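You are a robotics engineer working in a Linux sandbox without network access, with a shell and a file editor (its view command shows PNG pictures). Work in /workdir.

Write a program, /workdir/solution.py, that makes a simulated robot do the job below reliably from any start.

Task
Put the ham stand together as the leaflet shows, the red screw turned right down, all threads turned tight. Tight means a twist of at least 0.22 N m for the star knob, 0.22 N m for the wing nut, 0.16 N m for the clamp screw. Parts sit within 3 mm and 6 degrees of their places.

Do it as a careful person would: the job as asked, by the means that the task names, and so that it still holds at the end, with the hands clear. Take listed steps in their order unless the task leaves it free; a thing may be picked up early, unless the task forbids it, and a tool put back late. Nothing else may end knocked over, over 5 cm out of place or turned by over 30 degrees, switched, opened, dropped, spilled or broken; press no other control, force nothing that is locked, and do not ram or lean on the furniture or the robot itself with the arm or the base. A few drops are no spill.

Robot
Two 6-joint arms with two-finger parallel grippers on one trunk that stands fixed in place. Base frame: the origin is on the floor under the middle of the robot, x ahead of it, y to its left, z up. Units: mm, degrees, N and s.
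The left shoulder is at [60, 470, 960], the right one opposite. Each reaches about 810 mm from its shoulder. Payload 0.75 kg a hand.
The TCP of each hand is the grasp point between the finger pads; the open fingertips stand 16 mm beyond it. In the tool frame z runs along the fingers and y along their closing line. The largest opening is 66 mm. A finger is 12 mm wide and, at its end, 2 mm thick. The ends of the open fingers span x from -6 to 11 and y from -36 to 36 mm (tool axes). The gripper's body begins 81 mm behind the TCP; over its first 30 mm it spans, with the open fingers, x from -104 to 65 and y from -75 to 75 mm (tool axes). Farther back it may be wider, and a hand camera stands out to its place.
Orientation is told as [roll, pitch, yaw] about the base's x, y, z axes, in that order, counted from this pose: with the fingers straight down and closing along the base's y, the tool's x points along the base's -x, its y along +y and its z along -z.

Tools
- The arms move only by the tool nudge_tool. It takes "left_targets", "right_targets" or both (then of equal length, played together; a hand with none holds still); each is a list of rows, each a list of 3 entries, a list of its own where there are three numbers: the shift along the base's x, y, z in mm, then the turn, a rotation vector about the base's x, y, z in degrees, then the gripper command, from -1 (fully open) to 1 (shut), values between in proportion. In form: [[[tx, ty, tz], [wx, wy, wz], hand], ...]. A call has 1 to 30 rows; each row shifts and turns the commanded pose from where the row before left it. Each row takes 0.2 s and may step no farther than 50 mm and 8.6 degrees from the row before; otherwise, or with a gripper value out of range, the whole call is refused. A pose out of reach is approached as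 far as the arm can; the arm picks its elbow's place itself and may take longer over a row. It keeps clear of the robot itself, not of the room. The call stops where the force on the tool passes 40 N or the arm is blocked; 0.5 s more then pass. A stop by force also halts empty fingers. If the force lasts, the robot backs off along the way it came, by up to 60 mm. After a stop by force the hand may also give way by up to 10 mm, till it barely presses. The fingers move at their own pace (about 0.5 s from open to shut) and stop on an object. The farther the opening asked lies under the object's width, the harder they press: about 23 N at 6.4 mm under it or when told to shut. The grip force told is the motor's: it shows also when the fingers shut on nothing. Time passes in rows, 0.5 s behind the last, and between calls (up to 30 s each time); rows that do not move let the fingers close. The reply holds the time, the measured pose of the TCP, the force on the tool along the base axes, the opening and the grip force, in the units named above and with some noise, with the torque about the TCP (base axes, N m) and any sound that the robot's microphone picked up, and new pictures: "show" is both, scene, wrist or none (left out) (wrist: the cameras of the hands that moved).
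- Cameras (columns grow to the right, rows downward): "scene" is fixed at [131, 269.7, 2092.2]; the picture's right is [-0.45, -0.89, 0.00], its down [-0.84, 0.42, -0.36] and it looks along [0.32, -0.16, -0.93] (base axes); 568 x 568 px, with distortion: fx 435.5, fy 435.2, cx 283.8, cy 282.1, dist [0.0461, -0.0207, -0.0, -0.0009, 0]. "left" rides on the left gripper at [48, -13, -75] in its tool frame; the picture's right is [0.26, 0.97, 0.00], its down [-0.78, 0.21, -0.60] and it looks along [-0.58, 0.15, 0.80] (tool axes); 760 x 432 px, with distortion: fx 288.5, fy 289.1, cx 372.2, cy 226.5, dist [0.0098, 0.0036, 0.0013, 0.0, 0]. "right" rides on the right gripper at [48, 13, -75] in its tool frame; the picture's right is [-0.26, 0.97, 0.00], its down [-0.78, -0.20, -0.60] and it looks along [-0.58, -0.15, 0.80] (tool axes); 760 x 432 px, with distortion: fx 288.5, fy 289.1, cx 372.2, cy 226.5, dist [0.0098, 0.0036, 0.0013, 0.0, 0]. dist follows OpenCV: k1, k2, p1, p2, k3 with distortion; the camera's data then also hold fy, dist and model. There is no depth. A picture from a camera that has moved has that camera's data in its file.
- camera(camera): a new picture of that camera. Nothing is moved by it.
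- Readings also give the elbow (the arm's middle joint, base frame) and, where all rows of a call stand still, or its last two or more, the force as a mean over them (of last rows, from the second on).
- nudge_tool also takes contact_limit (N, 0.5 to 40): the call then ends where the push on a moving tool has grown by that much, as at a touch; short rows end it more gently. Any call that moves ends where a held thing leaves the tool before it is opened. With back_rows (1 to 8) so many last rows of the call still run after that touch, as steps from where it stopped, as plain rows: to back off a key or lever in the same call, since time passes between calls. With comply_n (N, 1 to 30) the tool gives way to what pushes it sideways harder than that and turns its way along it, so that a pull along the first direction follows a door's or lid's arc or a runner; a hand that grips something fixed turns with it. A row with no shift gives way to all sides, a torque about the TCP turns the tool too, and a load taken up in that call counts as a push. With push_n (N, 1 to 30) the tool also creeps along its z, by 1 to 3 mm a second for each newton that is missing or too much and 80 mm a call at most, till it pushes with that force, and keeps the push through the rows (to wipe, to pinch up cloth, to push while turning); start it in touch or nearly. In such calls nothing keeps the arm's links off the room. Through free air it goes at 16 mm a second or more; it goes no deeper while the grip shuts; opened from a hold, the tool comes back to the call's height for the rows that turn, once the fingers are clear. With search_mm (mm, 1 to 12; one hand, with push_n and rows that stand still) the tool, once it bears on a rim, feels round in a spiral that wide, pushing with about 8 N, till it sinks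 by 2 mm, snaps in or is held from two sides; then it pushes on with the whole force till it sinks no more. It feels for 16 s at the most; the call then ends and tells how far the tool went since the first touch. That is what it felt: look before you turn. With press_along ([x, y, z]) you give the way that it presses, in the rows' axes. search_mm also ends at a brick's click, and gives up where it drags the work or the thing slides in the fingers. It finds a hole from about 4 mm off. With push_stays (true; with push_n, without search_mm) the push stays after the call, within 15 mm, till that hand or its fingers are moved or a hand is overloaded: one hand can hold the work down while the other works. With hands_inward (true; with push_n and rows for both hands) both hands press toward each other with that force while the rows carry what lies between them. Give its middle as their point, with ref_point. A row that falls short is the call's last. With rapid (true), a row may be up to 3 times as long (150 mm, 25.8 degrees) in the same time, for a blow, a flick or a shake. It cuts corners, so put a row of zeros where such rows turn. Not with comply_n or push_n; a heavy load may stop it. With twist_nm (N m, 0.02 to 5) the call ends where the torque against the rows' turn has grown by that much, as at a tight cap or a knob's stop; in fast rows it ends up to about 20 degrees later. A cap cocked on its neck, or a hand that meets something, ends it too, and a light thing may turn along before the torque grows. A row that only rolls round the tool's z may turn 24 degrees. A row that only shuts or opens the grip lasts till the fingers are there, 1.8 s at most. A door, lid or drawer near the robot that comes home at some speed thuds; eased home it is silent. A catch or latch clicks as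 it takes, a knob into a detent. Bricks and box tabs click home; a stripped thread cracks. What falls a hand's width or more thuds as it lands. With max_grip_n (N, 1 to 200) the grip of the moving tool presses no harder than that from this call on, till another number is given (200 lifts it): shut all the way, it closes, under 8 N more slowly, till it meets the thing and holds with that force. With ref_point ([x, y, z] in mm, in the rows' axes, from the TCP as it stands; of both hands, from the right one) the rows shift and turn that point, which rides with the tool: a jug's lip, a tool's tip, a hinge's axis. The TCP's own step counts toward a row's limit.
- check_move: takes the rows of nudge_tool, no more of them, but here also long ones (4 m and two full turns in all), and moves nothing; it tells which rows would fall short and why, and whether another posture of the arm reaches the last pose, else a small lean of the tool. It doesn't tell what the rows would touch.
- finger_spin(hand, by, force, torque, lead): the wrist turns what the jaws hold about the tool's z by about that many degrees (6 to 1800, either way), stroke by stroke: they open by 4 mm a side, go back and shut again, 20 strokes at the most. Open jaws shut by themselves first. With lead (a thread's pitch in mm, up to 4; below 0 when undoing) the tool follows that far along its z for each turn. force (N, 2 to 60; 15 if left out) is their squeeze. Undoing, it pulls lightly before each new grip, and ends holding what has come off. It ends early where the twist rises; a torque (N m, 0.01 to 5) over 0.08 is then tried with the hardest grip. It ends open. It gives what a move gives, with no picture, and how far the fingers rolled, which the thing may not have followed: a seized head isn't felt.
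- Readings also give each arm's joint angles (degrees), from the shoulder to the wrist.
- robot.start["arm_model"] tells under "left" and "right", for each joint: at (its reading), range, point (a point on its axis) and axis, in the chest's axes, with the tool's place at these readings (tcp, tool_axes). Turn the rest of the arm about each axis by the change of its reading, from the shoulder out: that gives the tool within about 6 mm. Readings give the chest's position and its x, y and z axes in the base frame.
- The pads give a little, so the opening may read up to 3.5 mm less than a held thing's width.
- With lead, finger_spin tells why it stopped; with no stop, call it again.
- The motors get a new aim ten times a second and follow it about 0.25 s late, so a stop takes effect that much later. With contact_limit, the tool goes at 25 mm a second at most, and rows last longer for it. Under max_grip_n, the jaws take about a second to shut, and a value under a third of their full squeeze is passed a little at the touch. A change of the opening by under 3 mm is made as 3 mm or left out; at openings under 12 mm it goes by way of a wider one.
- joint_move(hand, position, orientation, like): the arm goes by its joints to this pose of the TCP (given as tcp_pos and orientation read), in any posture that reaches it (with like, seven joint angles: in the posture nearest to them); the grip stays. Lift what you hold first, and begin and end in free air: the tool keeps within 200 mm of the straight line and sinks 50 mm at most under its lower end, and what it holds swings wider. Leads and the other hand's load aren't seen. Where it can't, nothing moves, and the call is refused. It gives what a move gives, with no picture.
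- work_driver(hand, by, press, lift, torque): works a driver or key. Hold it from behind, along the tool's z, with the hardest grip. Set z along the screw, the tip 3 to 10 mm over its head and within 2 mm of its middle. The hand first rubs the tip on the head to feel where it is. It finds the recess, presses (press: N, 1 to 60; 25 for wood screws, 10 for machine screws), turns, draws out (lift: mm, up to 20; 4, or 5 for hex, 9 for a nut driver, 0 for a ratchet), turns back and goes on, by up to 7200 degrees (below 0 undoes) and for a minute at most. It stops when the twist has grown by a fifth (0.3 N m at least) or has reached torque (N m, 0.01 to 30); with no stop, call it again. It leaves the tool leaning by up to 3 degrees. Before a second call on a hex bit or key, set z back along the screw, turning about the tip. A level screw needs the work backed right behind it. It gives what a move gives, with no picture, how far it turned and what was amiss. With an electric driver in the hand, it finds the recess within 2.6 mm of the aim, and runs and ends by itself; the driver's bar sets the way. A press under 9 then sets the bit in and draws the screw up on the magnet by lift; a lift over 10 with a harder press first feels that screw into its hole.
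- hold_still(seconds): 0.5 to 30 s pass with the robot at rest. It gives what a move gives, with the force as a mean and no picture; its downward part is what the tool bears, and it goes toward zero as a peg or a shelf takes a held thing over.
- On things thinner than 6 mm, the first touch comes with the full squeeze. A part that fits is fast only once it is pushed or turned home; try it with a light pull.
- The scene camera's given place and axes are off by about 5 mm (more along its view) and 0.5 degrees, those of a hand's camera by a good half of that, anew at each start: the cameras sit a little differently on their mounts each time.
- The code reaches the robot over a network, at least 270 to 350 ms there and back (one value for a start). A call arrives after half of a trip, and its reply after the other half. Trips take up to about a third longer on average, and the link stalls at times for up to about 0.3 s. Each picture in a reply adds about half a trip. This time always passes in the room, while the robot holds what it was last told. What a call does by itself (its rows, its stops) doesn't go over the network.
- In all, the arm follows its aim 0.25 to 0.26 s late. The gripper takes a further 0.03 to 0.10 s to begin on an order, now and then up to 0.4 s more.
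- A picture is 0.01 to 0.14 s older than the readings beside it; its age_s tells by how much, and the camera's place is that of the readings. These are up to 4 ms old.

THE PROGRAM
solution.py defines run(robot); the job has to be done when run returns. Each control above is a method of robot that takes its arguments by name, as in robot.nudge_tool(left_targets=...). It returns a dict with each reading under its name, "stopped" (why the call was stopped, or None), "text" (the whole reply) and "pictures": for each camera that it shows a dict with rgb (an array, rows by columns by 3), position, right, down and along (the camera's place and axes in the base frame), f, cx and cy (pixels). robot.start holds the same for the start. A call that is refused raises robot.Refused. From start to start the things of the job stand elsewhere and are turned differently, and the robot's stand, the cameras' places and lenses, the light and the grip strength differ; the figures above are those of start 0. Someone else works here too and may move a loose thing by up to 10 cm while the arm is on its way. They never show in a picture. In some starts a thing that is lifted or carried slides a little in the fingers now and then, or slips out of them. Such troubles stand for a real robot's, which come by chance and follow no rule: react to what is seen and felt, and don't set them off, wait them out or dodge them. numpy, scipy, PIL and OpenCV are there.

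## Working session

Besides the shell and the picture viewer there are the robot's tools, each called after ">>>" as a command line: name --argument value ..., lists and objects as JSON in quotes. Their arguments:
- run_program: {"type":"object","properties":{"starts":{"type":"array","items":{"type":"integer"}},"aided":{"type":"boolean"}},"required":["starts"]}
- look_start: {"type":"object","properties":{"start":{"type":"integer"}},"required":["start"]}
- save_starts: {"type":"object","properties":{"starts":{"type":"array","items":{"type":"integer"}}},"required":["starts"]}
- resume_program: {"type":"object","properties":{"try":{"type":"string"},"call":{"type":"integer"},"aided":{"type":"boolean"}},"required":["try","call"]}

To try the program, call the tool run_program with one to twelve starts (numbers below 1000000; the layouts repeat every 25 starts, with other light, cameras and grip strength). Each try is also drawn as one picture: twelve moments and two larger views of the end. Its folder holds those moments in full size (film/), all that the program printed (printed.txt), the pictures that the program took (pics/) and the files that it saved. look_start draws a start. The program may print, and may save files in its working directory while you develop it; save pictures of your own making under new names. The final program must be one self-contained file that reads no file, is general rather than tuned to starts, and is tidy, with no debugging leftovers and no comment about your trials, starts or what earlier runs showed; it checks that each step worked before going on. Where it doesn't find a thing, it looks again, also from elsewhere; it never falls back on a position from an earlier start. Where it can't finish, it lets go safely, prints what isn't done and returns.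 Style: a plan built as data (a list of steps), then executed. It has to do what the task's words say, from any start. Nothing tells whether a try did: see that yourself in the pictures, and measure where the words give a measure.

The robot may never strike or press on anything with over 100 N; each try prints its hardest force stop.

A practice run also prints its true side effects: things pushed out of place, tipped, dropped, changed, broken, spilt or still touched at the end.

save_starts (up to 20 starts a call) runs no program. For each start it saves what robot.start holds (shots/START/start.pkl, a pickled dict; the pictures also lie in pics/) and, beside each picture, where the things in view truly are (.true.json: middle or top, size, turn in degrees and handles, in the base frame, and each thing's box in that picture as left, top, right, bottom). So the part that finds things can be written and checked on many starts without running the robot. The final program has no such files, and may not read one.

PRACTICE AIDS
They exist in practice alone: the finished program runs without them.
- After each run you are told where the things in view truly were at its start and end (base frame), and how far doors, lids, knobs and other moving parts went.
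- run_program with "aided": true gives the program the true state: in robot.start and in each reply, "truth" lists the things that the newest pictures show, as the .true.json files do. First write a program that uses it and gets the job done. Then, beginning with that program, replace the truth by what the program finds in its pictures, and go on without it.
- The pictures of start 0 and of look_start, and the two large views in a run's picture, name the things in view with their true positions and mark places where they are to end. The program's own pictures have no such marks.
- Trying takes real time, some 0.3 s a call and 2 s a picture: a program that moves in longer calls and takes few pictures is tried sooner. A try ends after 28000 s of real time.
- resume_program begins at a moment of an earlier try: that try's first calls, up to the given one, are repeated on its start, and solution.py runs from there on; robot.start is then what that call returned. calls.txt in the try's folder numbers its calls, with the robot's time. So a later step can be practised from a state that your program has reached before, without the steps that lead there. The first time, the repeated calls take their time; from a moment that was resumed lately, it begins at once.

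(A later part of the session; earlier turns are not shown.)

```bash
cd /workdir; cat src/40_camera.py; cat dev_run.py dev_log.py cfg.py mk.sh lay.py
```

```text
# ---------------------------------------------------------------------------------------------
# Pictures, and the calibration of an arm from the pictures of its own camera.
# ---------------------------------------------------------------------------------------------
def picture_pose(picture):
    left, _, right = np.linalg.svd(np.c_[picture['right'], picture['down'], picture['along']])
    return pose(picture['position'], left @ right)


class View:
    """A picture from a hand's camera, with the arm's joint angles and the opening of its fingers."""

    def __init__(self, picture, arm, joints, opening):
        self.rgb, self.arm, self.joints, self.opening = picture['rgb'], arm, joints, opening
        self.size = np.array(self.rgb.shape[1::-1])
        self.focus = np.array([picture['f'], picture.get('fy', picture['f'])])
        self.centre = np.array([picture['cx'], picture['cy']])
        self.dist = np.array(picture.get('dist', np.zeros(5)), float)
        self.pose = arm.place(joints) @ arm.mount

    def local(self, points):
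        return (points - self.pose[:3, 3]) @ self.pose[:3, :3]

    def pixels(self, local):
        flat = np.clip(local[..., :2] / np.maximum(local[..., 2:], 1.0), -30, 30)
        k1, k2, p1, p2, k3 = self.dist
        near = np.clip(flat, -1.6, 1.6)
        r = np.minimum(np.sum(flat ** 2, -1, keepdims=True), 2.6)
        bent = flat * (1 + r * (k1 + r * (k2 + r * k3))) + 2 * near * (near @ (p2, p1))[..., None] + r * (p2, p1)
        return bent * self.focus + self.centre

    def project(self, points):
        return self.pixels(self.local(points))

    def flat(self, pixels):
        """Where pixels lie on the plane at depth one."""
        matrix = np.array([[self.focus[0], 0, self.centre[0]], [0, self.focus[1], self.centre[1]], [0, 0, 1]])
        return cv2.undistortPoints(np.array(pixels, float).reshape(-1, 1, 2), matrix, self.dist).reshape(-1, 2)

    def rays(self, pixels):
        flat = self.flat(pixels)
        return unit(np.c_[flat, np.ones(len(flat))] @ self.pose[:3, :3].T)

    @cached_property
    def covered(self):
        return self.blind(1.0)

    @cached_property
    def clear(self):
        """The pixels that lie well away from the fingers and the picture's edge."""
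        return cv2.erode(1 - self.covered, np.ones((5, 5), np.uint8), borderValue=0)

    @cached_property
    def labels(self):
        return segment(self.rgb, self.covered)

    def is_clear(self, pixels):
        column, row = np.moveaxis(np.clip(pixels + 0.5, 0, self.size - 1).astype(int), -1, 0)
        return self.clear[row, column] > 0

    def shows(self, points):
        local = self.local(points)
        return (local[..., 2] > 20) & self.is_clear(self.pixels(local))

    def chance(self, label, pixels):
        """How likely it is that a grid of pixels shows this."""
        return cv2.remap(self.labels[label], np.float32((pixels - 0.5) / 2), None, cv2.INTER_LINEAR) / 255

    def border(self, label, pixels, normals, is_rim, reach):
        """How many pixels along its normal the label's border lies from each pixel, and how much that counts."""
        steps = np.outer(reach, np.linspace(-1.5, 1.5, 31))
        lines = pixels[:, None] + normals[:, None] * steps[..., None]
        inside = np.where(is_rim[:, None], self.chance('hole', lines), self.chance(label, lines)) - 0.5
        before, after = inside[:, :-1], inside[:, 1:]
        places = steps[:, :-1] + 0.1 * reach[:, None] * before / np.maximum(before - after, 1e-6)
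        places[(before <= 0) | (after > 0) | ~self.is_clear(lines[:, 1:])] = np.inf
        offset = places[np.arange(len(places)), abs(places).argmin(1)]
        found = offset < np.inf
        return np.where(found, offset, 2 * reach * np.sign(inside[:, 15])), np.where(found, 1.0, 0.2)

    @cached_property
    def soft(self):
        return cv2.GaussianBlur(np.uint8(np.sqrt(self.rgb * 255.0)), (0, 0), 0.7)

    def edge(self, label, pixels, normals, is_rim, reach):
        """The same for the clearest edge in the picture itself, whatever its label."""
        steps = np.outer(reach, np.linspace(-2, 2, 33))

        def colours(across, along):
            lines = (pixels + along * normals[:, ::-1] * (1, -1))[:, None] + normals[:, None] * (steps + across)[..., None]
            return np.float32(cv2.remap(self.soft, np.float32(lines), None, cv2.INTER_LINEAR))

        contrast = norm(np.mean([colours(0.8, along) - colours(-0.8, along) for along in (-3, -1.5, 0, 1.5, 3)], axis=0), axis=-1)
        peaks = (contrast >= np.roll(contrast, 1, 1)) & (contrast >= np.roll(contrast, -1, 1)) & (abs(steps) < 1.8 * reach[:, None])
        clarity = peaks * contrast ** 2 / (contrast ** 2 + 3 * np.median(contrast, axis=1, keepdims=True) ** 2 + 36)
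        best = np.arange(len(steps)), (clarity * np.exp(-0.5 * (steps / reach[:, None]) ** 2)).argmax(1)
        return steps[best], clarity[best]

    def blind(self, margin):
        """The pixels that the hand's own fingers may cover."""
        mask = np.zeros(self.size[::-1], np.uint8)
        for piece in fingers(self.opening):
            local = apply(inverse(self.arm.mount), piece)
            grown = local[:, None] + margin * box((-1, 1), (-1, 1), (0,))
            cv2.fillConvexPoly(mask, cv2.convexHull(self.pixels(grown.reshape(-1, 3)).round().astype(np.int32)), 1)
        return mask


def feature_tracks(views):
    """Spots that three or more views share: for each sighting its view, its spot and its flat position."""
    sift, found, groups = cv2.SIFT_create(2000, contrastThreshold=0.02), [], {}
    for view in views:
        keys, marks = sift.detectAndCompute(cv2.cvtColor(view.rgb, cv2.COLOR_RGB2GRAY), 1 - view.blind(4.0))
        found.append((view.flat([np.subtract(key.pt, 0.25) for key in keys]), np.sqrt(marks / marks.sum(1)[:, None])))

    def root(item):
        while groups.setdefault(item, item) != item:
            item = groups[item]
        return item

    for i, j in itertools.combinations(range(len(views)), 2):
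        likeness = found[i][1] @ found[j][1].T
        own, other, back = np.arange(len(likeness)), likeness.argmax(1), likeness.argmax(0)
        best = likeness[own, other]
        likeness[own, other] = 0
        sure = (1 - best < 0.64 * (1 - likeness.max(1))) & (back[other] == own)
        if sure.sum() < 20:
            continue
        own, other = own[sure], other[sure]
        _, fits = cv2.findEssentialMat(found[i][0][own], found[j][0][other], np.eye(3), cv2.RANSAC, 0.999, 0.0035)
        if fits is not None and fits.sum() >= 18:
            for a, b in zip(own[fits[:, 0] > 0], other[fits[:, 0] > 0]):
                groups[root((i, a))] = root((j, b))
    tracks = {}
    for item in list(groups):
        tracks.setdefault(root(item), []).append(item)
    tracks = [track for track in tracks.values() if 3 <= len(track) == len({view for view, _ in track})]
    sightings = [(view, spot, found[view][0][key]) for spot, track in enumerate(tracks) for view, key in track]
    return [np.array(column) for column in zip(*sightings)]


def summed(index, values, count):
    total = np.zeros((count,) + values.shape[1:])
    np.add.at(total, index, values)
    return total


def calibrate(arm, views):
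    """Fits the joint offsets and the camera's mount so that the views agree; returns the spots that they share."""
    seen_in, spot, flat = feature_tracks(views)
    count, spots, joints = len(views), spot.max() + 1, np.array([view.joints for view in views])
    spread = np.r_[0.01, [1.5] * 4, 4, [3] * 3, [0.35] * 3, np.tile([0.2] * 3 + [0.04] * 3, count)]
    state = np.zeros(len(spread))

    def cameras(values):
        mount = arm.given_mount @ pose(values[6:9], turn(values[9:12]))
        poses, slack = arm.base @ forward(joints + values[:6]) @ mount, values[12:].reshape(-1, 6)
        poses[:, :3, 3] += slack[:, :3]
        poses[:, :3, :3] = Rotation.from_rotvec(slack[:, 3:], degrees=True).as_matrix() @ poses[:, :3, :3]
        return poses, mount

    for scale in (30, 20, 12, 8, 5, 3, 2, 1.5, 1, 1, 0.7, 0.7, 0.7, 0.7):
        poses = cameras(state)[0]
        origin, axes = poses[seen_in, :3, 3], poses[seen_in, :3, :3]
        if scale > 1:
            ray = unit(np.einsum('nij,nj->ni', axes, np.c_[flat, np.ones(len(flat))]))
            across = np.eye(3) - ray[:, :, None] * ray[:, None]
            firmness = summed(spot, across, spots) + 1e-9 * np.eye(3)
            points = np.linalg.solve(firmness, summed(spot, across @ origin[..., None], spots))[..., 0]
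        offset = points[spot] - origin
        local = np.einsum('nji,nj->ni', axes, offset)
        depth = np.maximum(local[:, 2:], 1)
        sound = (np.linalg.eigvalsh(firmness)[:, 0] > 0.003) & (summed(spot, depth[:, 0] < 30, spots) == 0)
        error = (local[:, :2] / depth - flat) * views[0].focus[0]
        weight = (sound[spot] / (1 + np.sum(error ** 2, 1) / scale ** 2) ** 1.5 / (0.5 * scale) ** 2)[:, None, None]
        by_point = np.concatenate([np.tile(np.eye(2), (len(flat), 1, 1)), (-local[:, :2] / depth)[..., None]], 2)
        by_point = views[0].focus[0] / depth[..., None] * by_point @ np.swapaxes(axes, 1, 2)
        by_camera = np.concatenate([-by_point, np.radians(by_point @ cross_matrix(offset))], 2)
        point_t, camera_t = weight * np.swapaxes(by_point, 1, 2), weight * np.swapaxes(by_camera, 1, 2)
        point_inverse = np.linalg.inv(summed(spot, point_t @ by_point, spots) + 1e-5 * np.eye(3))
        point_pull = summed(spot, point_t @ error[..., None], spots)
        mixed = np.zeros((spots, count, 6, 3))
        mixed[spot, seen_in] = camera_t @ by_point
        mixed = mixed.reshape(spots, -1, 3)
        reduced = mixed @ point_inverse
        normal = block_diag(*summed(seen_in, camera_t @ by_camera, count)) - np.tensordot(reduced, mixed, ((0, 2), (0, 2)))
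        pull = summed(seen_in, camera_t @ error[..., None], count).ravel() - (reduced @ point_pull).sum(0)[:, 0]
        moved = [cameras(state + 0.01 * step)[0] for step in np.eye(12, len(state))]
        chain = np.column_stack([np.c_[(m - poses)[:, :3, 3], turn_vector(m @ np.linalg.inv(poses))].ravel() * 100
                                 for m in moved] + [np.eye(6 * count)])
        step = -np.linalg.solve(chain.T @ normal @ chain + np.diag(spread ** -2), chain.T @ pull + state / spread ** 2)
        state += step
        points -= (point_inverse @ (point_pull + (chain @ step @ mixed)[..., None]))[..., 0]
    poses, arm.mount = cameras(state)
    arm.offsets = state[:6]
    for view, camera in zip(views, poses):
        view.pose = camera
    return points[sound & (summed(spot, norm(error, axis=1) < 1.2, spots) >= 3)]


def level(arm, views, points):
    """Turns and shifts the arm's base so that the counter, on which most of the spots lie, is the plane z = 0."""
    points = points[(abs(points[:, 2]) < 40) & (abs(points[:, 0] - 50) < 200)]
    terms, rng = np.c_[points[:, :2], np.ones(len(points))], np.random.default_rng(0)
    guesses = [np.linalg.lstsq(terms[some], points[some, 2], rcond=None)[0]
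               for some in rng.integers(len(points), size=(400, 3))]
    plane = max(guesses, key=lambda guess: np.sum(abs(terms @ guess - points[:, 2]) < 0.8))
    for scale in (1, 0.7, 0.5, 0.5):
        weight = 1 / (1 + ((terms @ plane - points[:, 2]) / scale) ** 2)
        plane = np.linalg.lstsq(terms * weight[:, None], points[:, 2] * weight, rcond=None)[0]
    rebase(arm, views, pose(rotation=turn(swing(np.r_[-plane[:2], 1], EZ))) @ pose(-plane[2] * EZ))


def rebase(arm, views, motion):
    arm.base = motion @ arm.base
    for view in views:
        view.pose = motion @ view.pose

import glob,traceback,sys,copy,resource
cv2.setNumThreads(1)
START=int(os.getcwd().split('start')[-1].split('_')[0]); SPY=JOB=None; SHOTS=[]; TRUTH={}; CUR=[None]
WB=np.r_[np.array(json.load(open('/workdir/boards.json'))[str(START%25)])+[2,-5],900]
LOG=open('log.txt','w')
def log(*a):
    for f in [LOG]+[sys.stdout]*(a[0] in('FAILED','   !')): print('[%d %.0f]'%(SPY.n,SPY.clock),*[('%.2f'%x if isinstance(x,float) else x) for x in a],flush=True,file=f)
def pv(T): return '(%.1f %.1f %.1f|%.0f %.0f %.0f)'%(*T[:3,3],*turn_vector(T))
def terr(p):
    C=[t for t in SPY.truth if KIND.get(t['name'])==p.kind]
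    if not C: return ''
    t=min(C,key=lambda t:norm(t['centre']-WB-p.centre)); return 'truth%+.1f%+.1f%+.1f tilt %d/%.0f'%(*(t['centre']-WB-p.centre),t['tilt'],angle(p.pose[:3,2],EZ))
class Spy:
    def __init__(s,robot): s._r=robot; s.start=robot.start; s.Refused=robot.Refused; s.log=[]; s.n=0; s.clock=robot.start.get('clock',0); s.truth=[]; s.limit=1e9
    def __getattr__(s,name):
        def f(**k):
            if s.clock>s.limit and name=='camera': s.limit=1e9; raise GiveUp('DEV time cap')
            r=getattr(s._r,name)(**k); s.n+=1; s.clock=r.get('clock',s.clock)
            if name=='camera': s.truth=r.get('truth',[])
            odd={a:r[a] for a in r if 'reach' in a or 'sound' in a or 'hear' in a}
            if r.get('stopped') and 'twist_nm' not in k or odd: log('   !',r.get('stopped'),odd,sys._getframe(3).f_code.co_name,sys._getframe(4).f_code.co_name)
            s.log.append((s.n,name,k,{a:b for a,b in r.items() if a not in('pictures','truth')})); return r
        return f
def spy(cls,name):
    def deco(g):
        f=getattr(cls,name); setattr(cls,name,lambda s,*a,**k:g(f,s,*a,**k))
    return deco
@spy(Arm,'look')
def _(f,a,*w):
    v=LASTVIEW[0]=f(a,*w); fr=sys._getframe(2); tag='<'.join(x.name for x in traceback.extract_stack()[::-1] if x.name not in('_','<lambda>'))[:70]; v.no=len(SHOTS)
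    cv2.imwrite('v%03d.jpg'%v.no,v.rgb[...,::-1],[cv2.IMWRITE_JPEG_QUALITY,96]); h=JOB.held
    SHOTS.append(dict(no=v.no,n=SPY.n,tag=tag,step=CUR[0],side=a.side,joints=v.joints,opening=v.opening,pose=v.pose,mount=a.mount,pic=dict(f=v.focus[0],fy=v.focus[1],cx=v.centre[0],cy=v.centre[1],dist=v.dist),truth=SPY.truth,
        parts=[(p.kind,p.pose,p.seated,id(p)) for p in JOB.parts],held=h and (id(h.part),h.hold,dict(h.pinch.__dict__)),board=JOB.board,scenery=JOB.scenery,fits=[]))
    return v
@spy(Bench,'spot')
def _(f,s,kinds,views):
    for v in views: SHOTS[v.no].update(pose=v.pose,mount=v.arm.mount)
    n=len(s.parts); f(s,kinds,views); SPY.truth=[t for v in views for t in SHOTS[v.no]['truth']]
    bad=[(p.kind,p.centre.round(),terr(p)) for p in s.parts[n:] if min([norm(t['centre']-WB-p.centre) for t in SPY.truth if KIND.get(t['name'])==p.kind]+[99])>4 or len(kinds)==1]
    log('spot',len(views),'views; odd',bad if SPY.truth else [(p.kind,p.centre.round()) for p in s.parts[n:] if len(kinds)==1],'missing',[k for k in KIT if s.missing(k)])
LASTFIT=[None]
_judge=judge
def judge(*a,**k): r=_judge(*a,**k); LASTFIT[0]=r[0]; return r
def lf(): return '%.2f/%.2f'%(LASTFIT[0].share,LASTFIT[0].overlap) if LASTFIT[0] else ''
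@spy(Bench,'locate')
def _(f,s,p,views):
    old=p.pose; ok=False
    try: f(s,p,views); ok=True
    finally:
        if views: SHOTS[views[-1].no]['fits'].append((p.kind,p.pose,ok)); log('  locate v%d'%views[-1].no,ok,'moved %.1f'%displacement(p.kind,old,p.pose),lf(),terr(p))
@spy(Job,'confirm')
def _(f,s,step):
    p=step.part; r=f(s,step); log('  confirm v%d'%(len(SHOTS)-1),r,lf(),pv(inverse(s.seat(step))@LASTFIT[0].pose),terr(p)); return r
@spy(Job,'approach')
def _(f,s,p,*a):
    k=f(s,p,*a); log('  pick',k.arm.side,'at',p.centre.round(),'cost %.1f'%k.cost,'pinch',[i for i,x in enumerate(PINCHES[p.kind]) if x is k.grasp.pinch][0],'tilt %.0f'%angle(k.tool[:3,2],-EZ),'hold',pv(k.grasp.hold)); return k
@spy(Held,'check')
def _(f,h,*a):
    old=h.hold; n=len(SHOTS)
    try: return f(h,*a)
    finally:
        SHOTS[n]['fits'].append((h.part.kind,h.part.pose,'held')); d=inverse(h.hold)@old
        log('  hold v%d'%n,'open %.1f/%.1f'%(h.arm.opening,h.pinch.width),'shift(tool)',(apply(inverse(h.hold),h.part.shape.middle)-apply(inverse(old),h.part.shape.middle)).round(1),turn_vector(d).round(0),lf(),terr(h.part))
LASTVIEW=[None]
@spy(Job,'fit_seat')
def _(f,s,*a): f(s,*a); log('  board',s.board[:3,3].round(1),'yaw %.2f'%turn_vector(s.board)[2],*([pv(s.host(a[0]).part.pose)] if s.host(a[0]) else []))
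@spy(Held,'touch_down')
def _(f,s,d): log('  put down',pv(d.pose),'fall',d.fall,'cost %.1f'%d.cost); f(s,d)
@spy(Held,'enter')
def _(f,s,step,seat,*a):
    n=SPY.n; r=f(s,step,seat,*a); log('  enter',r,'calls',SPY.n-n,'tilt %.0f'%angle(s.arm.tool[:3,2],-EZ),'off',pv(inverse(shifted(seat,step.depth*EZ))@s.pose),'F',s.arm.force); return r
@spy(Job,'let_go')
def _(f,s,*a,**k): log('  let go at',pv(s.held.pose),'F',s.held.arm.force); return f(s,*a,**k)
@spy(Thread,'tighten')
def _(f,s): log('  turning',s.arm.side,'tilt %.0f'%angle(s.hold[:3,2],-EZ),s.first,s.span,'h %.1f'%s.height); return f(s)
@spy(Thread,'stroke')
def _(f,s,start):
    r=f(s,start); s.n=getattr(s,'n',0)+1
    if r[1] or s.n<4 or s.part.kind=='nut': log('  stroke',s.n,'%.0f->%.0f'%(start,r[0]),r[1],'open',s.arm.opening,'M',s.arm.torque,'F',s.arm.force)
    return r
@spy(Thread,'watch')
def _(f,s):
    h,y=s.height,s.yaw; f(s); p=s.part; p.pose=s.placed(s.height,s.yaw); SHOTS[-1]['fits'].append((p.kind,p.pose,'thread')); log('  thread v%d'%SHOTS[-1]['no'],'z %.1f->%.1f'%(h,s.height),'yaw %.0f->%.0f'%(wrap(y),wrap(s.yaw)),lf(),terr(p))
_print=print
def print(*a,**k):
    if 'file' in k: return _print(*a,**k)
    log('   !',*a)
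def save():
    pickle.dump(dict(shots=SHOTS,log=SPY.log,WB=WB),open('rec.pkl','wb'))
def checkpoint(left):
    JOB.arms[0].send([],wait=True); st=dict(JOB.__dict__); st['arms']=[{k:v for k,v in a.__dict__.items() if k!='robot'} for a in JOB.arms]; st['busy']=JOB.busy and JOB.busy.side; st['parts']=[dict(p.__dict__) for p in JOB.parts]; st['steps']=[JOB.parts.index(q.part) if q.part in JOB.parts else None for q in PLAN]; st.pop('held',0); st.pop('robot',0)
    pickle.dump((st,left,SPY.n),open('ck_%.1f.pkl'%SPY.clock,'wb')); save(); log('CHECKPOINT next',left[:1],'cpu %.0f mem %d'%(time.process_time(),resource.getrusage(0).ru_maxrss/1000))
def run(robot):
    global SPY,JOB
    SPY=Spy(robot); JOB=job=Job(SPY); left=list(STEPS(START))
    try:
        if SPY.clock>0:
            ck=min(glob.glob('/workdir/runs/*_start%d*/ck_*.pkl'%START),key=lambda f:(round(abs(float(f.split('ck_')[1][:-4])-SPY.clock),1),-os.path.getmtime(f))); st,old,SPY.n=pickle.load(open(ck,'rb')); log('resume',ck)
            for a,d in zip(job.arms,st.pop('arms')): a.__dict__.update(d)
            job.__dict__.update(st); job.busy=next((a for a in job.arms if a.side==st['busy']),None); job.parts=[Part(**d) for d in st['parts']]; [setattr(q,'part',job.parts[i]) for q,i in zip(PLAN,st['steps']) if i is not None]; left=[k for k in left if old and k>=old[0]]
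        else: job.survey(); checkpoint(left)
        while left:
            CUR[0]=k=left.pop(0); step=PLAN[int(k)]; log('STEP',k,step.name); SPY.limit=SPY.clock+CAP
            try: job.do(step)
            except Exception as e:
                log('FAILED',repr(e),'' if isinstance(e,(Trouble,GiveUp)) else traceback.format_exc(),[x.name for x in traceback.extract_tb(e.__traceback__) if x.name not in('_','<lambda>')])
                job.stand_down()
                if not GO_ON: break
            checkpoint(left)
        job.park()
    finally: save()

import pickle,time,json,os
np.set_printoptions(suppress=True,linewidth=200,precision=2)
class Spy:
    """records what the robot is told and answers"""
    def __init__(s,robot): s._r=robot; s.start=robot.start; s.Refused=robot.Refused; s.log=[]; s.last=robot.start; s.n=0
    def __getattr__(s,name):
        def f(**k):
            r=getattr(s._r,name)(**k); s.last=r; s.n+=1
            odd=[a for a in r if 'reach' in a]
            if r.get('stopped') or odd: print('   !',s.n,r.get('stopped'),odd)
            s.log.append((name,k,{a:b for a,b in r.items() if a not in('pictures','text')})); return r
        return f
def layout_of(start):
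    """board centre in the base frame, from the aided truth"""
    for s in range(25):
        T=json.load(open(f'/workdir/shots/{s}/pics/000_scene.true.json'))['things']
        if sum(any(norm(np.subtract(t['centre'],u['centre']))<3 for u in start['truth']) for t in T)>9: return s,np.r_[np.array(json.load(open('/workdir/boards.json'))[str(s)])+[2,-2],900]
KIND={'column foot ring':'ring','turned column':'column','spacer sleeve':'sleeve','steady pin':'pin','notched yoke':'yoke','clamp bar':'bar','cradle foot':'foot','ham cradle':'cradle','drip dish':'dish','star knob':'knob','wing nut':'nut','clamp screw':'screw'}
GO_ON=True; CAP=700
def STEPS(s): return range(7) if s%2==0 else range(7,18)
cd /workdir && python build.py 'src/*.py' dev_log.py dev_run.py "$@" cfg.py >/dev/null && python -c "import ast;ast.parse(open('solution.py').read())" && echo built
from dev import *
if not os.path.exists('lay.pkl'):
    out={}
    for run in RUNS:
        D,arms,V=loadal(run); P=pickle.load(open(f'runs/{run}/parts1.pkl','rb')); TL=pickle.load(open(f'runs/{run}/leaf2.pkl','rb')); TL=pose(TL[:3,3]*(1,1,0),turn([0,0,turn_vector(TL)[2]]))
        if run.endswith('38'): P.remove([p for p in P if p['kind']=='yoke'][0])
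        out[int(run[-2:])%25]=dict(W=D['W'],arms=[{k:v for k,v in a.__dict__.items() if k not in('robot','X')} for a in arms.values()],parts=[(p['kind'],p['pose'],p['truth']['tilt']) for p in P],TL=TL)
    pickle.dump(out,open('lay.pkl','wb'))
LAY=pickle.load(open('lay.pkl','rb'))
def bench_at(l,upto):
    """a Job with the steps before upto done"""
    L=LAY[l]; b=Job.__new__(Job); b.arms=[]
    for d in L['arms']: a=Arm.__new__(Arm); a.__dict__.update(d); b.arms.append(a)
    b.parts=[Part(k,T) for k,T,t in L['parts']]; b.board=np.eye(4); b.scenery=[apply(L['TL'],LEAFLET_STAND)]; b.shunned=[]; b.busy=None
    for st in PLAN[:upto]:
        p=next((p for p in b.parts if p.kind==st.kind and not p.seated),None)
        if p is None: p=Part(st.kind,st.seat); b.parts.append(p)
        p.pose,p.seated=st.seat,True; st.part=p
    return b
```

```bash
cd /workdir; for r in 9 11 13; do echo "== $r"; awk '/STEP 11/,/STEP 12/' runs/016_start$r/log.txt | cut -c1-170 | grep -v locate | head -24; done
```

```text
== 9
[318 710] STEP 11 yoke on the columns
[322 717]   board [-0.3  0.3  0.3] yaw 0.18
[327 733]   pick left at [  3. 304.  23.] cost 2.2 pinch 1 tilt 7 hold (20.8 0.0 21.7|180 0 -12)
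[335 744]   hold v107 open 25.2/26.0 shift(tool) [-0.4  0.6 -0.1] [ 0. -0.  1.] 0.91/0.94 truth+0.1+0.1-1.1 tilt 0/1
[337 749]   hold v108 open 25.2/26.0 shift(tool) [ 0.5 -0.8  0.5] [-1.  0.  0.] 0.92/0.89 truth+0.5-0.6-0.6 tilt 1/1
[337 749]   board [-0.3  0.4  0.2] yaw 0.13
[346 761]   enter True calls 9 tilt 7 off (-0.7 1.1 -6.9|0 0 -0) F [ 5.2 -4.9  2.7]
[348 764]   hold v109 open 17.4/26.0 shift(tool) [0. 0. 0.] [0. 0. 0.] 0.11/0.24 truth-1.9+2.4+46.2 tilt 1/4
[351 769]   hold v110 open 17.4/26.0 shift(tool) [0. 0. 0.] [0. 0. 0.] 0.08/0.17 truth-2.0+3.4+45.8 tilt 1/5
[354 779]   hold v111 open 17.4/26.0 shift(tool) [18.7  0.1 -3.9] [-1. 55.  1.] 0.72/0.49 truth-19.6-6.7+43.1 tilt 5/56
[357 789]   hold v112 open 17.4/26.0 shift(tool) [0. 0. 0.] [0. 0. 0.] 0.18/0.10 truth-19.5+0.0+44.1 tilt 32/1
[357 789]   put down (0.0 -55.0 33.0|0 0 180) fall 3.00 cost 10.1
[359 793]   let go at (0.3 -53.8 38.9|0 -0 -180) F [0.4 0.3 1. ]
[364 802]    ! yoke on the columns: the part is not where it was
[393 879] spot 4 views; odd [] missing ['yoke']
[435 974] spot 12 views; odd [] missing ['yoke']
[467 1045] spot 12 views; odd [] missing ['yoke']
[506 1132] spot 12 views; odd [] missing ['yoke']
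[541 1213] spot 12 views; odd [] missing ['yoke']
[541 1213] FAILED GiveUp('the part is nowhere to be seen')  ['run', 'do', 'next_part']
[543 1223] CHECKPOINT next [12] cpu 134 mem 410
[543 1223] STEP 12 far spacer sleeve
== 11
[228 515] STEP 11 yoke on the columns
[232 522]   board [0. 0. 0.] yaw 0.00
[239 543]   pick left at [156. 299.  14.] cost 4.1 pinch 1 tilt 0 hold (24.5 0.0 24.5|0 180 0)
[251 558]   hold v80 open 25.2/26.0 shift(tool) [-0.3  0.1 -0.2] [-0. -1.  0.] 0.88/0.82 truth+0.2-0.2-0.5 tilt 0/1
[253 564]   hold v81 open 25.2/26.0 shift(tool) [-0.9 -0.9  0.4] [ 1.  0. -0.] 0.71/0.71 truth-0.9-0.0-0.4 tilt 1/1
[253 564]   board [-0.1 -0.2  0.1] yaw 0.06
[256 570]   enter True calls 3 tilt 1 off (-0.5 0.1 -7.1|0 -0 0) F [ 2.5 -3.   0.8]
[258 573]   hold v82 open 25.2/26.0 shift(tool) [0. 0. 0.] [0. 0. 0.] 0.35/0.54 truth+0.4-1.1+3.5 tilt 3/1
[258 573]   let go at (-0.2 155.9 126.5|1 -1 -180) F [ 0.6 -1.3  1.4]
[269 594]   confirm v86 True 0.61/0.75 (0.6 1.2 0.0|0 -0 0) truth+0.3+1.0+0.2 tilt 0/0
[270 596] CHECKPOINT next [12] cpu 73 mem 324
[270 596] STEP 12 far spacer sleeve
== 13
[246 565] STEP 11 yoke on the columns
[250 572]   board [0.3 0.3 0. ] yaw -0.15
[254 583]   pick left at [  3. 306.  23.] cost 7.2 pinch 1 tilt 45 hold (26.9 0.0 20.5|166 0 -69)
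[265 597]   hold v92 open 25.5/26.0 shift(tool) [-0.4  0.2  0.6] [1. 0. 1.] 0.87/0.69 truth+0.3+0.1-0.5 tilt 0/1
[267 603]   hold v93 open 25.5/26.0 shift(tool) [ 0.1 -0.2  1.1] [-0.  0. -0.] 0.71/0.65 truth+0.6-0.2+0.4 tilt 0/0
[267 603]   board [0.3 0.2 0. ] yaw -0.14
[274 613]   enter True calls 7 tilt 46 off (-0.3 0.7 -4.0|-0 1 -0) F [ 3.2 -4.4  2. ]
[276 617]   hold v94 open 18.0/26.0 shift(tool) [0. 0. 0.] [0. 0. 0.] 0.34/0.03 truth-1.3-1.3+45.4 tilt 2/1
[276 617]   let go at (3.6 155.3 125.6|-2 -0 180) F [-1.5  1.7  2.9]
[283 630]   confirm v96 True 0.56/0.70 (0.3 -0.4 -0.3|-1 -0 -1) truth+0.3-0.3+0.0 tilt 0/0
[284 633] CHECKPOINT next [12] cpu 74 mem 356
[284 633] STEP 12 far spacer sleeve
```

```bash
cd /workdir; for r in 9 11 13; do echo "== $r"; awk '/STEP 14/,/STEP 15/' runs/016_start$r/log.txt | cut -c1-170 | grep -v locate | head -16; done; cat v2.py calls.py; grep -h CHECKPOINT runs/016_start8/log.txt runs/016_start11/log.txt | cut -c1-60
```

```text
== 9
[1006 2217] STEP 14 clamp bar
[1010 2230]   board [ 0.2 -0.8  0.2] yaw -0.08
[1014 2244]   pick left at [ 80. 426.  14.] cost 5.5 pinch 2 tilt 22 hold (12.9 0.0 17.6|177 -0 35)
[1030 2262]   hold v398 open 25.8/26.0 shift(tool) [-0.4 -0.  -0.1] [ 0. -1. -0.] 0.90/0.92 truth+0.1+0.3+0.0 tilt 0/1
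[1032 2268]   hold v399 open 25.8/26.0 shift(tool) [-0.7  0.7 -0.5] [0. 1. 0.] 0.78/0.89 truth+1.1+0.9-0.8 tilt 1/1
[1032 2268]   board [ 0.1 -0.9  0.2] yaw -0.04
[1035 2274]   enter True calls 3 tilt 22 off (-0.4 0.1 -6.8|0 0 0) F [ 4.6 -4.8  1.9]
[1037 2275]   hold v400 open 25.8/26.0 shift(tool) [-0.1 -0.   0.3] [-0.  2.  0.] 0.71/0.91 truth+0.3+0.6-1.2 tilt 4/3
[1040 2279]   hold v401 open 25.8/26.0 shift(tool) [-0.3  0.1  0.7] [ 0.  1. -0.] 0.78/0.90 truth+0.7+1.0-0.2 tilt 4/4
[1042 2281]   hold v402 open 25.8/26.0 shift(tool) [ 0.1 -0.2  0. ] [-0. -0.  0.] 0.73/0.89 truth+0.5+0.6-0.5 tilt 0/0
[1042 2281]   board [ 0.1 -1.   0.2] yaw -0.00
[1051 2293]   enter True calls 9 tilt 20 off (0.8 0.0 -13.9|1 -0 0) F [ 3.2 -4.7  2.1]
[1053 2295]   hold v403 open 25.8/26.0 shift(tool) [-0.   0.1  0.5] [ 0.  1. -0.] 0.67/0.90 truth+0.1+0.5+0.3 tilt 1/2
[1053 2295]   let go at (1.1 153.5 181.7|0 -2 0) F [ 1.6 -2.6  4.9]
[1064 2315]   confirm v407 False 0.69/0.88 (1.1 -0.1 -3.3|2 -6 0) truth+0.4+0.4+1.1 tilt 6/7
[1068 2327]   pick left at [  0. 154. 184.] cost 0.3 pinch 0 tilt 44 hold (1.7 0.0 -0.3|0 -38 -0)
== 11
[424 992] STEP 14 clamp bar
[428 999]   board [-0.3 -0.1  0.1] yaw -0.03
[433 1020]   pick left at [139. 490.   6.] cost 26.4 pinch 3 tilt 15 hold (42.5 0.0 19.5|180 0 -0)
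[446 1037]    ! clamp bar: the fingers have missed their hold
[451 1058]   pick left at [139. 490.   6.] cost 25.9 pinch 3 tilt 31 hold (55.6 0.0 14.1|-0 -135 -0)
[463 1074]    ! clamp bar: the fingers have missed their hold
[467 1090]   pick left at [139. 490.   5.] cost 26.3 pinch 3 tilt 14 hold (47.5 0.0 19.5|0 180 0)
[480 1107]    ! clamp bar: the fingers have missed their hold
[484 1118]   pick left at [139. 490.   6.] cost 27.3 pinch 3 tilt 2 hold (50.7 0.0 18.4|-0 -165 -0)
[497 1136]    ! clamp bar: the fingers have missed their hold
[502 1154]   pick left at [139. 490.   6.] cost 27.5 pinch 3 tilt 16 hold (49.1 0.0 19.1|174 0 -47)
[518 1172]   hold v159 open 25.2/26.0 shift(tool) [ 4.8  0.3 11.9] [-0. 15.  0.] 0.94/0.87 truth+0.1-1.4+1.1 tilt 15/15
[520 1180]   hold v160 open 25.2/26.0 shift(tool) [0. 0. 0.] [0. 0. 0.] 0.26/0.04 truth-0.3+3.8-10.0 tilt 13/0
[520 1180]   put down (-30.0 330.0 8.0|0 0 100) fall 0.00 cost 9.0
[522 1184]   let go at (-29.3 330.0 7.8|-0 -0 100) F [-0.1  1.5  8.6]
[539 1230]   pick left at [-30. 332.  14.] cost 2.1 pinch 1 tilt 8 hold (0.8 0.0 21.2|0 173 0)
== 13
[377 789] STEP 14 clamp bar
[381 794]   board [0.5 0.3 0.1] yaw -0.14
[385 809]   pick left at [ 85. 545.  15.] cost 11.6 pinch 1 tilt 8 hold (4.1 0.0 20.6|-0 -173 -0)
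[398 824]   hold v123 open 25.8/26.0 shift(tool) [ 0.7  0.6 -0.1] [ 0.  1. -0.] 0.86/0.92 truth+0.5+0.7-0.5 tilt 0/1
[400 837]    ! stopped in row 20 (left hand): the held thing left the tool; the commanded pose is now the measured one {} travel go
[400 837]    ! clamp bar: stopped in row 20 (left hand): the held thing left the tool; the commanded pose is now the measured one
[401 837]   hold v124 open 0.0/26.0 shift(tool) [0. 0. 0.] [0. 0. 0.] 0.87/0.84 truth+6.0+6.9-52.7 tilt 0/3
[401 837]    ! clamp bar: the part has slipped out of the fingers
[409 853] spot 4 views; odd [] missing ['bar']
[433 901] spot 12 views; odd [('bar', array([ -7., 294.,  15.]), 'truth+0.2+0.3-0.6 tilt 0/0')] missing []
[438 921]   pick left at [ -7. 294.  15.] cost 11.6 pinch 1 tilt 1 hold (2.5 0.0 21.0|0 180 0)
[447 933]   hold v143 open 25.8/26.0 shift(tool) [ 0.6  1.  -0.1] [0. 1. 0.] 0.89/0.91 truth-0.2-0.1-0.6 tilt 0/2
[450 943]   hold v144 open 25.8/26.0 shift(tool) [-0.9 -0.8  0.6] [-0. -0.  0.] 0.96/0.93 truth+0.9-0.9-0.9 tilt 2/1
[450 943]   put down (-30.0 270.0 8.0|0 0 0) fall 0.00 cost 9.7
[452 947]   let go at (-29.5 269.7 8.7|-0 -0 0) F [-0.5 -0.1  5.2]
[460 969]   pick left at [-30. 269.  14.] cost 2.4 pinch 1 tilt 60 hold (12.1 0.0 12.6|-0 -120 -0)
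from label import *
ims=[]; mode=os.environ.get('M','f')
for spec in sys.argv[1:]:
    r,ns=spec.split(':'); run=r if 'start' in r else '%03d_start%s'%(int(r.split('.')[0]),r.split('.')[1]); R=rec(run)
    for n in eval('[%s]'%ns):
        v=shot(run,R,n); d=v.shot; items=[(PARTS[f[0]],f[1]) for f in d['fits']][-1:]; kind=PLAN[d['step']].kind if d['step'] is not None else None
        c=apply(items[0][1],items[0][0].middle) if items else apply(v.tool,[0,0,10]); z=float(os.environ.get('Z',1.5)); sz=(380/z,300/z)
        for it in ([items] if mode=='f' else [[],items] if mode=='b' else [[]]): im=draw(v,it,c,sz,z,1.15); cv2.putText(im,'%s %d %s'%(r,n,d['tag'][:18]),(3,14),0,.5,(255,255,0)); ims.append(im)
        if mode=='n':
            L=cv2.resize(np.argmax([v.labels[l] for l in LABELS[:-1]],0).astype(np.uint8),(760,432),interpolation=0); L[v.covered>0]=128; v.rgb=show(v.rgb,L); ims.append(draw(v,items,c,sz,z,1))
sheet(ims,4)
from dev import *
R=rec(sys.argv[1]); a,b=map(int,sys.argv[2:4])
for n,name,k,r in R['log']:
    if a<=n<=b:
        if name=='camera': print(n,'cam',[s['no'] for s in R['shots'] if s['n']==n]); continue
        h='right' if 'right_targets' in k else 'left'; rows=k[h+'_targets']
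        print(n,len(rows),np.sum([x[0] for x in rows],0).round(1),np.sum([x[1] for x in rows],0).round(),'->',np.array(r[h+'_tcp_pos'])-R['WB'],r[h+'_orientation'],'F',r[h+'_ft_force'],r[h+'_opening'],r['stopped'] and r['stopped'][:20] or '')
[84 208] CHECKPOINT next [0] cpu 39 mem 325
[126 280] CHECKPOINT next [1] cpu 43 mem 325
[486 999] CHECKPOINT next [2] cpu 84 mem 354
[85 218] CHECKPOINT next [7] cpu 40 mem 324
[125 307] CHECKPOINT next [8] cpu 49 mem 324
[157 375] CHECKPOINT next [9] cpu 55 mem 324
[193 445] CHECKPOINT next [10] cpu 61 mem 324
[228 515] CHECKPOINT next [11] cpu 66 mem 324
[270 596] CHECKPOINT next [12] cpu 73 mem 324
[306 676] CHECKPOINT next [13] cpu 86 mem 324
[424 992] CHECKPOINT next [14] cpu 132 mem 393
[586 1294] CHECKPOINT next [15] cpu 171 mem 393
[662 1540] CHECKPOINT next [16] cpu 177 mem 393
[742 1786] CHECKPOINT next [17] cpu 183 mem 393
[902 2167] CHECKPOINT next [] cpu 193 mem 393
```

```bash
cd /workdir; export OPENBLAS_NUM_THREADS=1; rm -f view/*.png; python calls.py 016_start9 337 349; python calls.py 016_start13 267 277; python calls.py 016_start9 1032 1038;  Z=1 M=f python v2.py 16.9:108,109,400,403 16.13:93,94 16.11:81,82; ls view
```

```text
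337 cam [108]
338 5 [  1.1   7.3 -16. ] [-1. -0.  1.] -> [-21.3 153.8 228.1] [-0.1, -7.3, 1.6] F [4.9, -5.8, 2.9] 25.2 
339 1 [-0.1  2.2 -0.1] [1. 0. 0.] -> [-21.3 155.7 227.9] [0.1, -7.4, 1.9] F [5.0, -4.7, 2.8] 25.2 
340 1 [-0.2 -1.9  0. ] [-1.  0. -0.] -> [-22.3 155.9 228.8] [0.1, -7.2, 1.9] F [-1.1, 1.2, -3.4] 25.2 
341 1 [ 0.8 -0.9  0.2] [-0. -0. -0.] -> [-21.4 154.4 228.8] [-0.4, -7.5, 2.0] F [2.8, -4.0, 2.5] 25.2 
342 1 [-0.1  1.7 -0.1] [ 1.  0. -0.] -> [-22.  154.9 228.8] [-0.3, -7.3, 1.9] F [2.9, -2.9, 1.8] 25.2 
343 1 [ 1.  -0.4  0.2] [-0. -0.  0.] -> [-21.  154.8 227.6] [-0.4, -7.6, 1.9] F [4.7, -4.3, 2.2] 25.2 
344 1 [-1.1  0.7 -0.2] [0. 0. 0.] -> [-22.2 156.4 228. ] [0.0, -7.3, 1.7] F [-1.3, -0.6, -2.8] 25.2 
345 1 [ 0.6 -2.5  0.2] [-1. -0.  0.] -> [-22.2 156.  228.3] [-0.2, -7.3, 1.7] F [-0.8, 1.6, -2.8] 25.2 
346 6 [ 0.2 -0.2 -7.8] [ 0. -0. -0.] -> [-20.8 154.1 220.6] [-0.6, -7.5, 1.8] F [5.2, -4.9, 2.7] 25.2 
347 13 [  3.3  -3.5 -78.2] [-0. -0. -0.] -> [-19.1 152.6 168.8] [-3.7, -10.1, 2.3] F [-0.3, -0.5, 14.8] 17.4 
348 cam [109]
349 1 [ 1.3 -4.  24.9] [-3. -3. -0.] -> [-19.2 152.2 168.6] [-3.9, -10.1, 2.5] F [-2.4, 1.9, -0.9] 17.4 
267 cam [93]
268 5 [-2.   1.8 -8.1] [-1. -1. -1.] -> [-26.8 149.4 229. ] [2.6, -47.5, -2.3] F [4.5, -5.1, 1.6] 25.5 
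269 1 [-0.5  0.9 -0.6] [ 1.  0. -0.] -> [-28.4 150.5 228.4] [3.1, -47.2, -2.4] F [0.1, -0.3, -1.5] 25.5 
270 1 [ 1.4 -1.5  1.7] [-0. -1. -0.] -> [-27.4 148.3 230.6] [2.7, -47.7, -2.7] F [2.4, -2.4, -0.8] 25.5 
271 1 [-0.1  1.9 -0.2] [-0.  0.  1.] -> [-26.9 149.8 231.5] [3.0, -48.0, -2.6] F [1.9, -3.7, 1.8] 25.5 
272 1 [-0.8 -0.7 -1. ] [-0.  0. -0.] -> [-27.5 150.4 231. ] [3.0, -47.7, -2.4] F [0.6, -0.5, -1.9] 25.5 
273 1 [ 0.5 -1.4  0.6] [-0. -0. -0.] -> [-27.5 149.4 231.3] [2.7, -47.8, -2.4] F [1.0, -1.5, -0.6] 25.5 
274 6 [ 0.6  0.1 -9.5] [ 0. -0. -0.] -> [-27.1 149.  224.4] [2.7, -48.0, -2.6] F [3.2, -4.4, 2.0] 25.5 
275 13 [  2.8  -5.  -90.5] [ 1.  1. -1.] -> [-25.2 149.3 147.8] [2.1, -48.5, -2.5] F [-1.5, 1.7, 2.9] 18.0 
276 cam [94]
277 1 [ 3.9  3.  13.9] [-1. -1.  0.] -> [-25.3 149.3 148.2] [2.1, -48.4, -2.4] F [-4.4, 3.2, -2.9] 18.0 
1032 cam [399]
1033 5 [  1.3   6.  -10.2] [-2. -0.  1.] -> [ 15.1 152.8 225.3] [0.5, 22.9, -179.3] F [3.7, -4.5, 1.8] 25.8 
1034 1 [-1.4  1.6 -0.7] [0. 0. 0.] -> [ 14.1 154.1 224.3] [0.4, 22.7, -178.9] F [4.7, -4.4, 1.2] 25.8 
1035 6 [ 0.7 -0.7 -8.1] [-0. -0. -0.] -> [ 13.8 154.1 216.3] [0.4, 22.5, -178.9] F [4.6, -4.8, 1.9] 25.8 
1036 4 [  0.8   0.1 -20.1] [0. 0. 0.] -> [ 13.4 154.6 209.1] [1.6, 23.7, -178.5] F [1.1, -4.5, 6.8] 25.8 
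1037 cam [400]
1038 1 [-1.  -2.9 11.4] [-1. -1. -1.] -> [ 13.  154.7 209.7] [1.6, 23.7, -178.6] F [1.0, -0.5, -2.5] 25.8 
a.png
```

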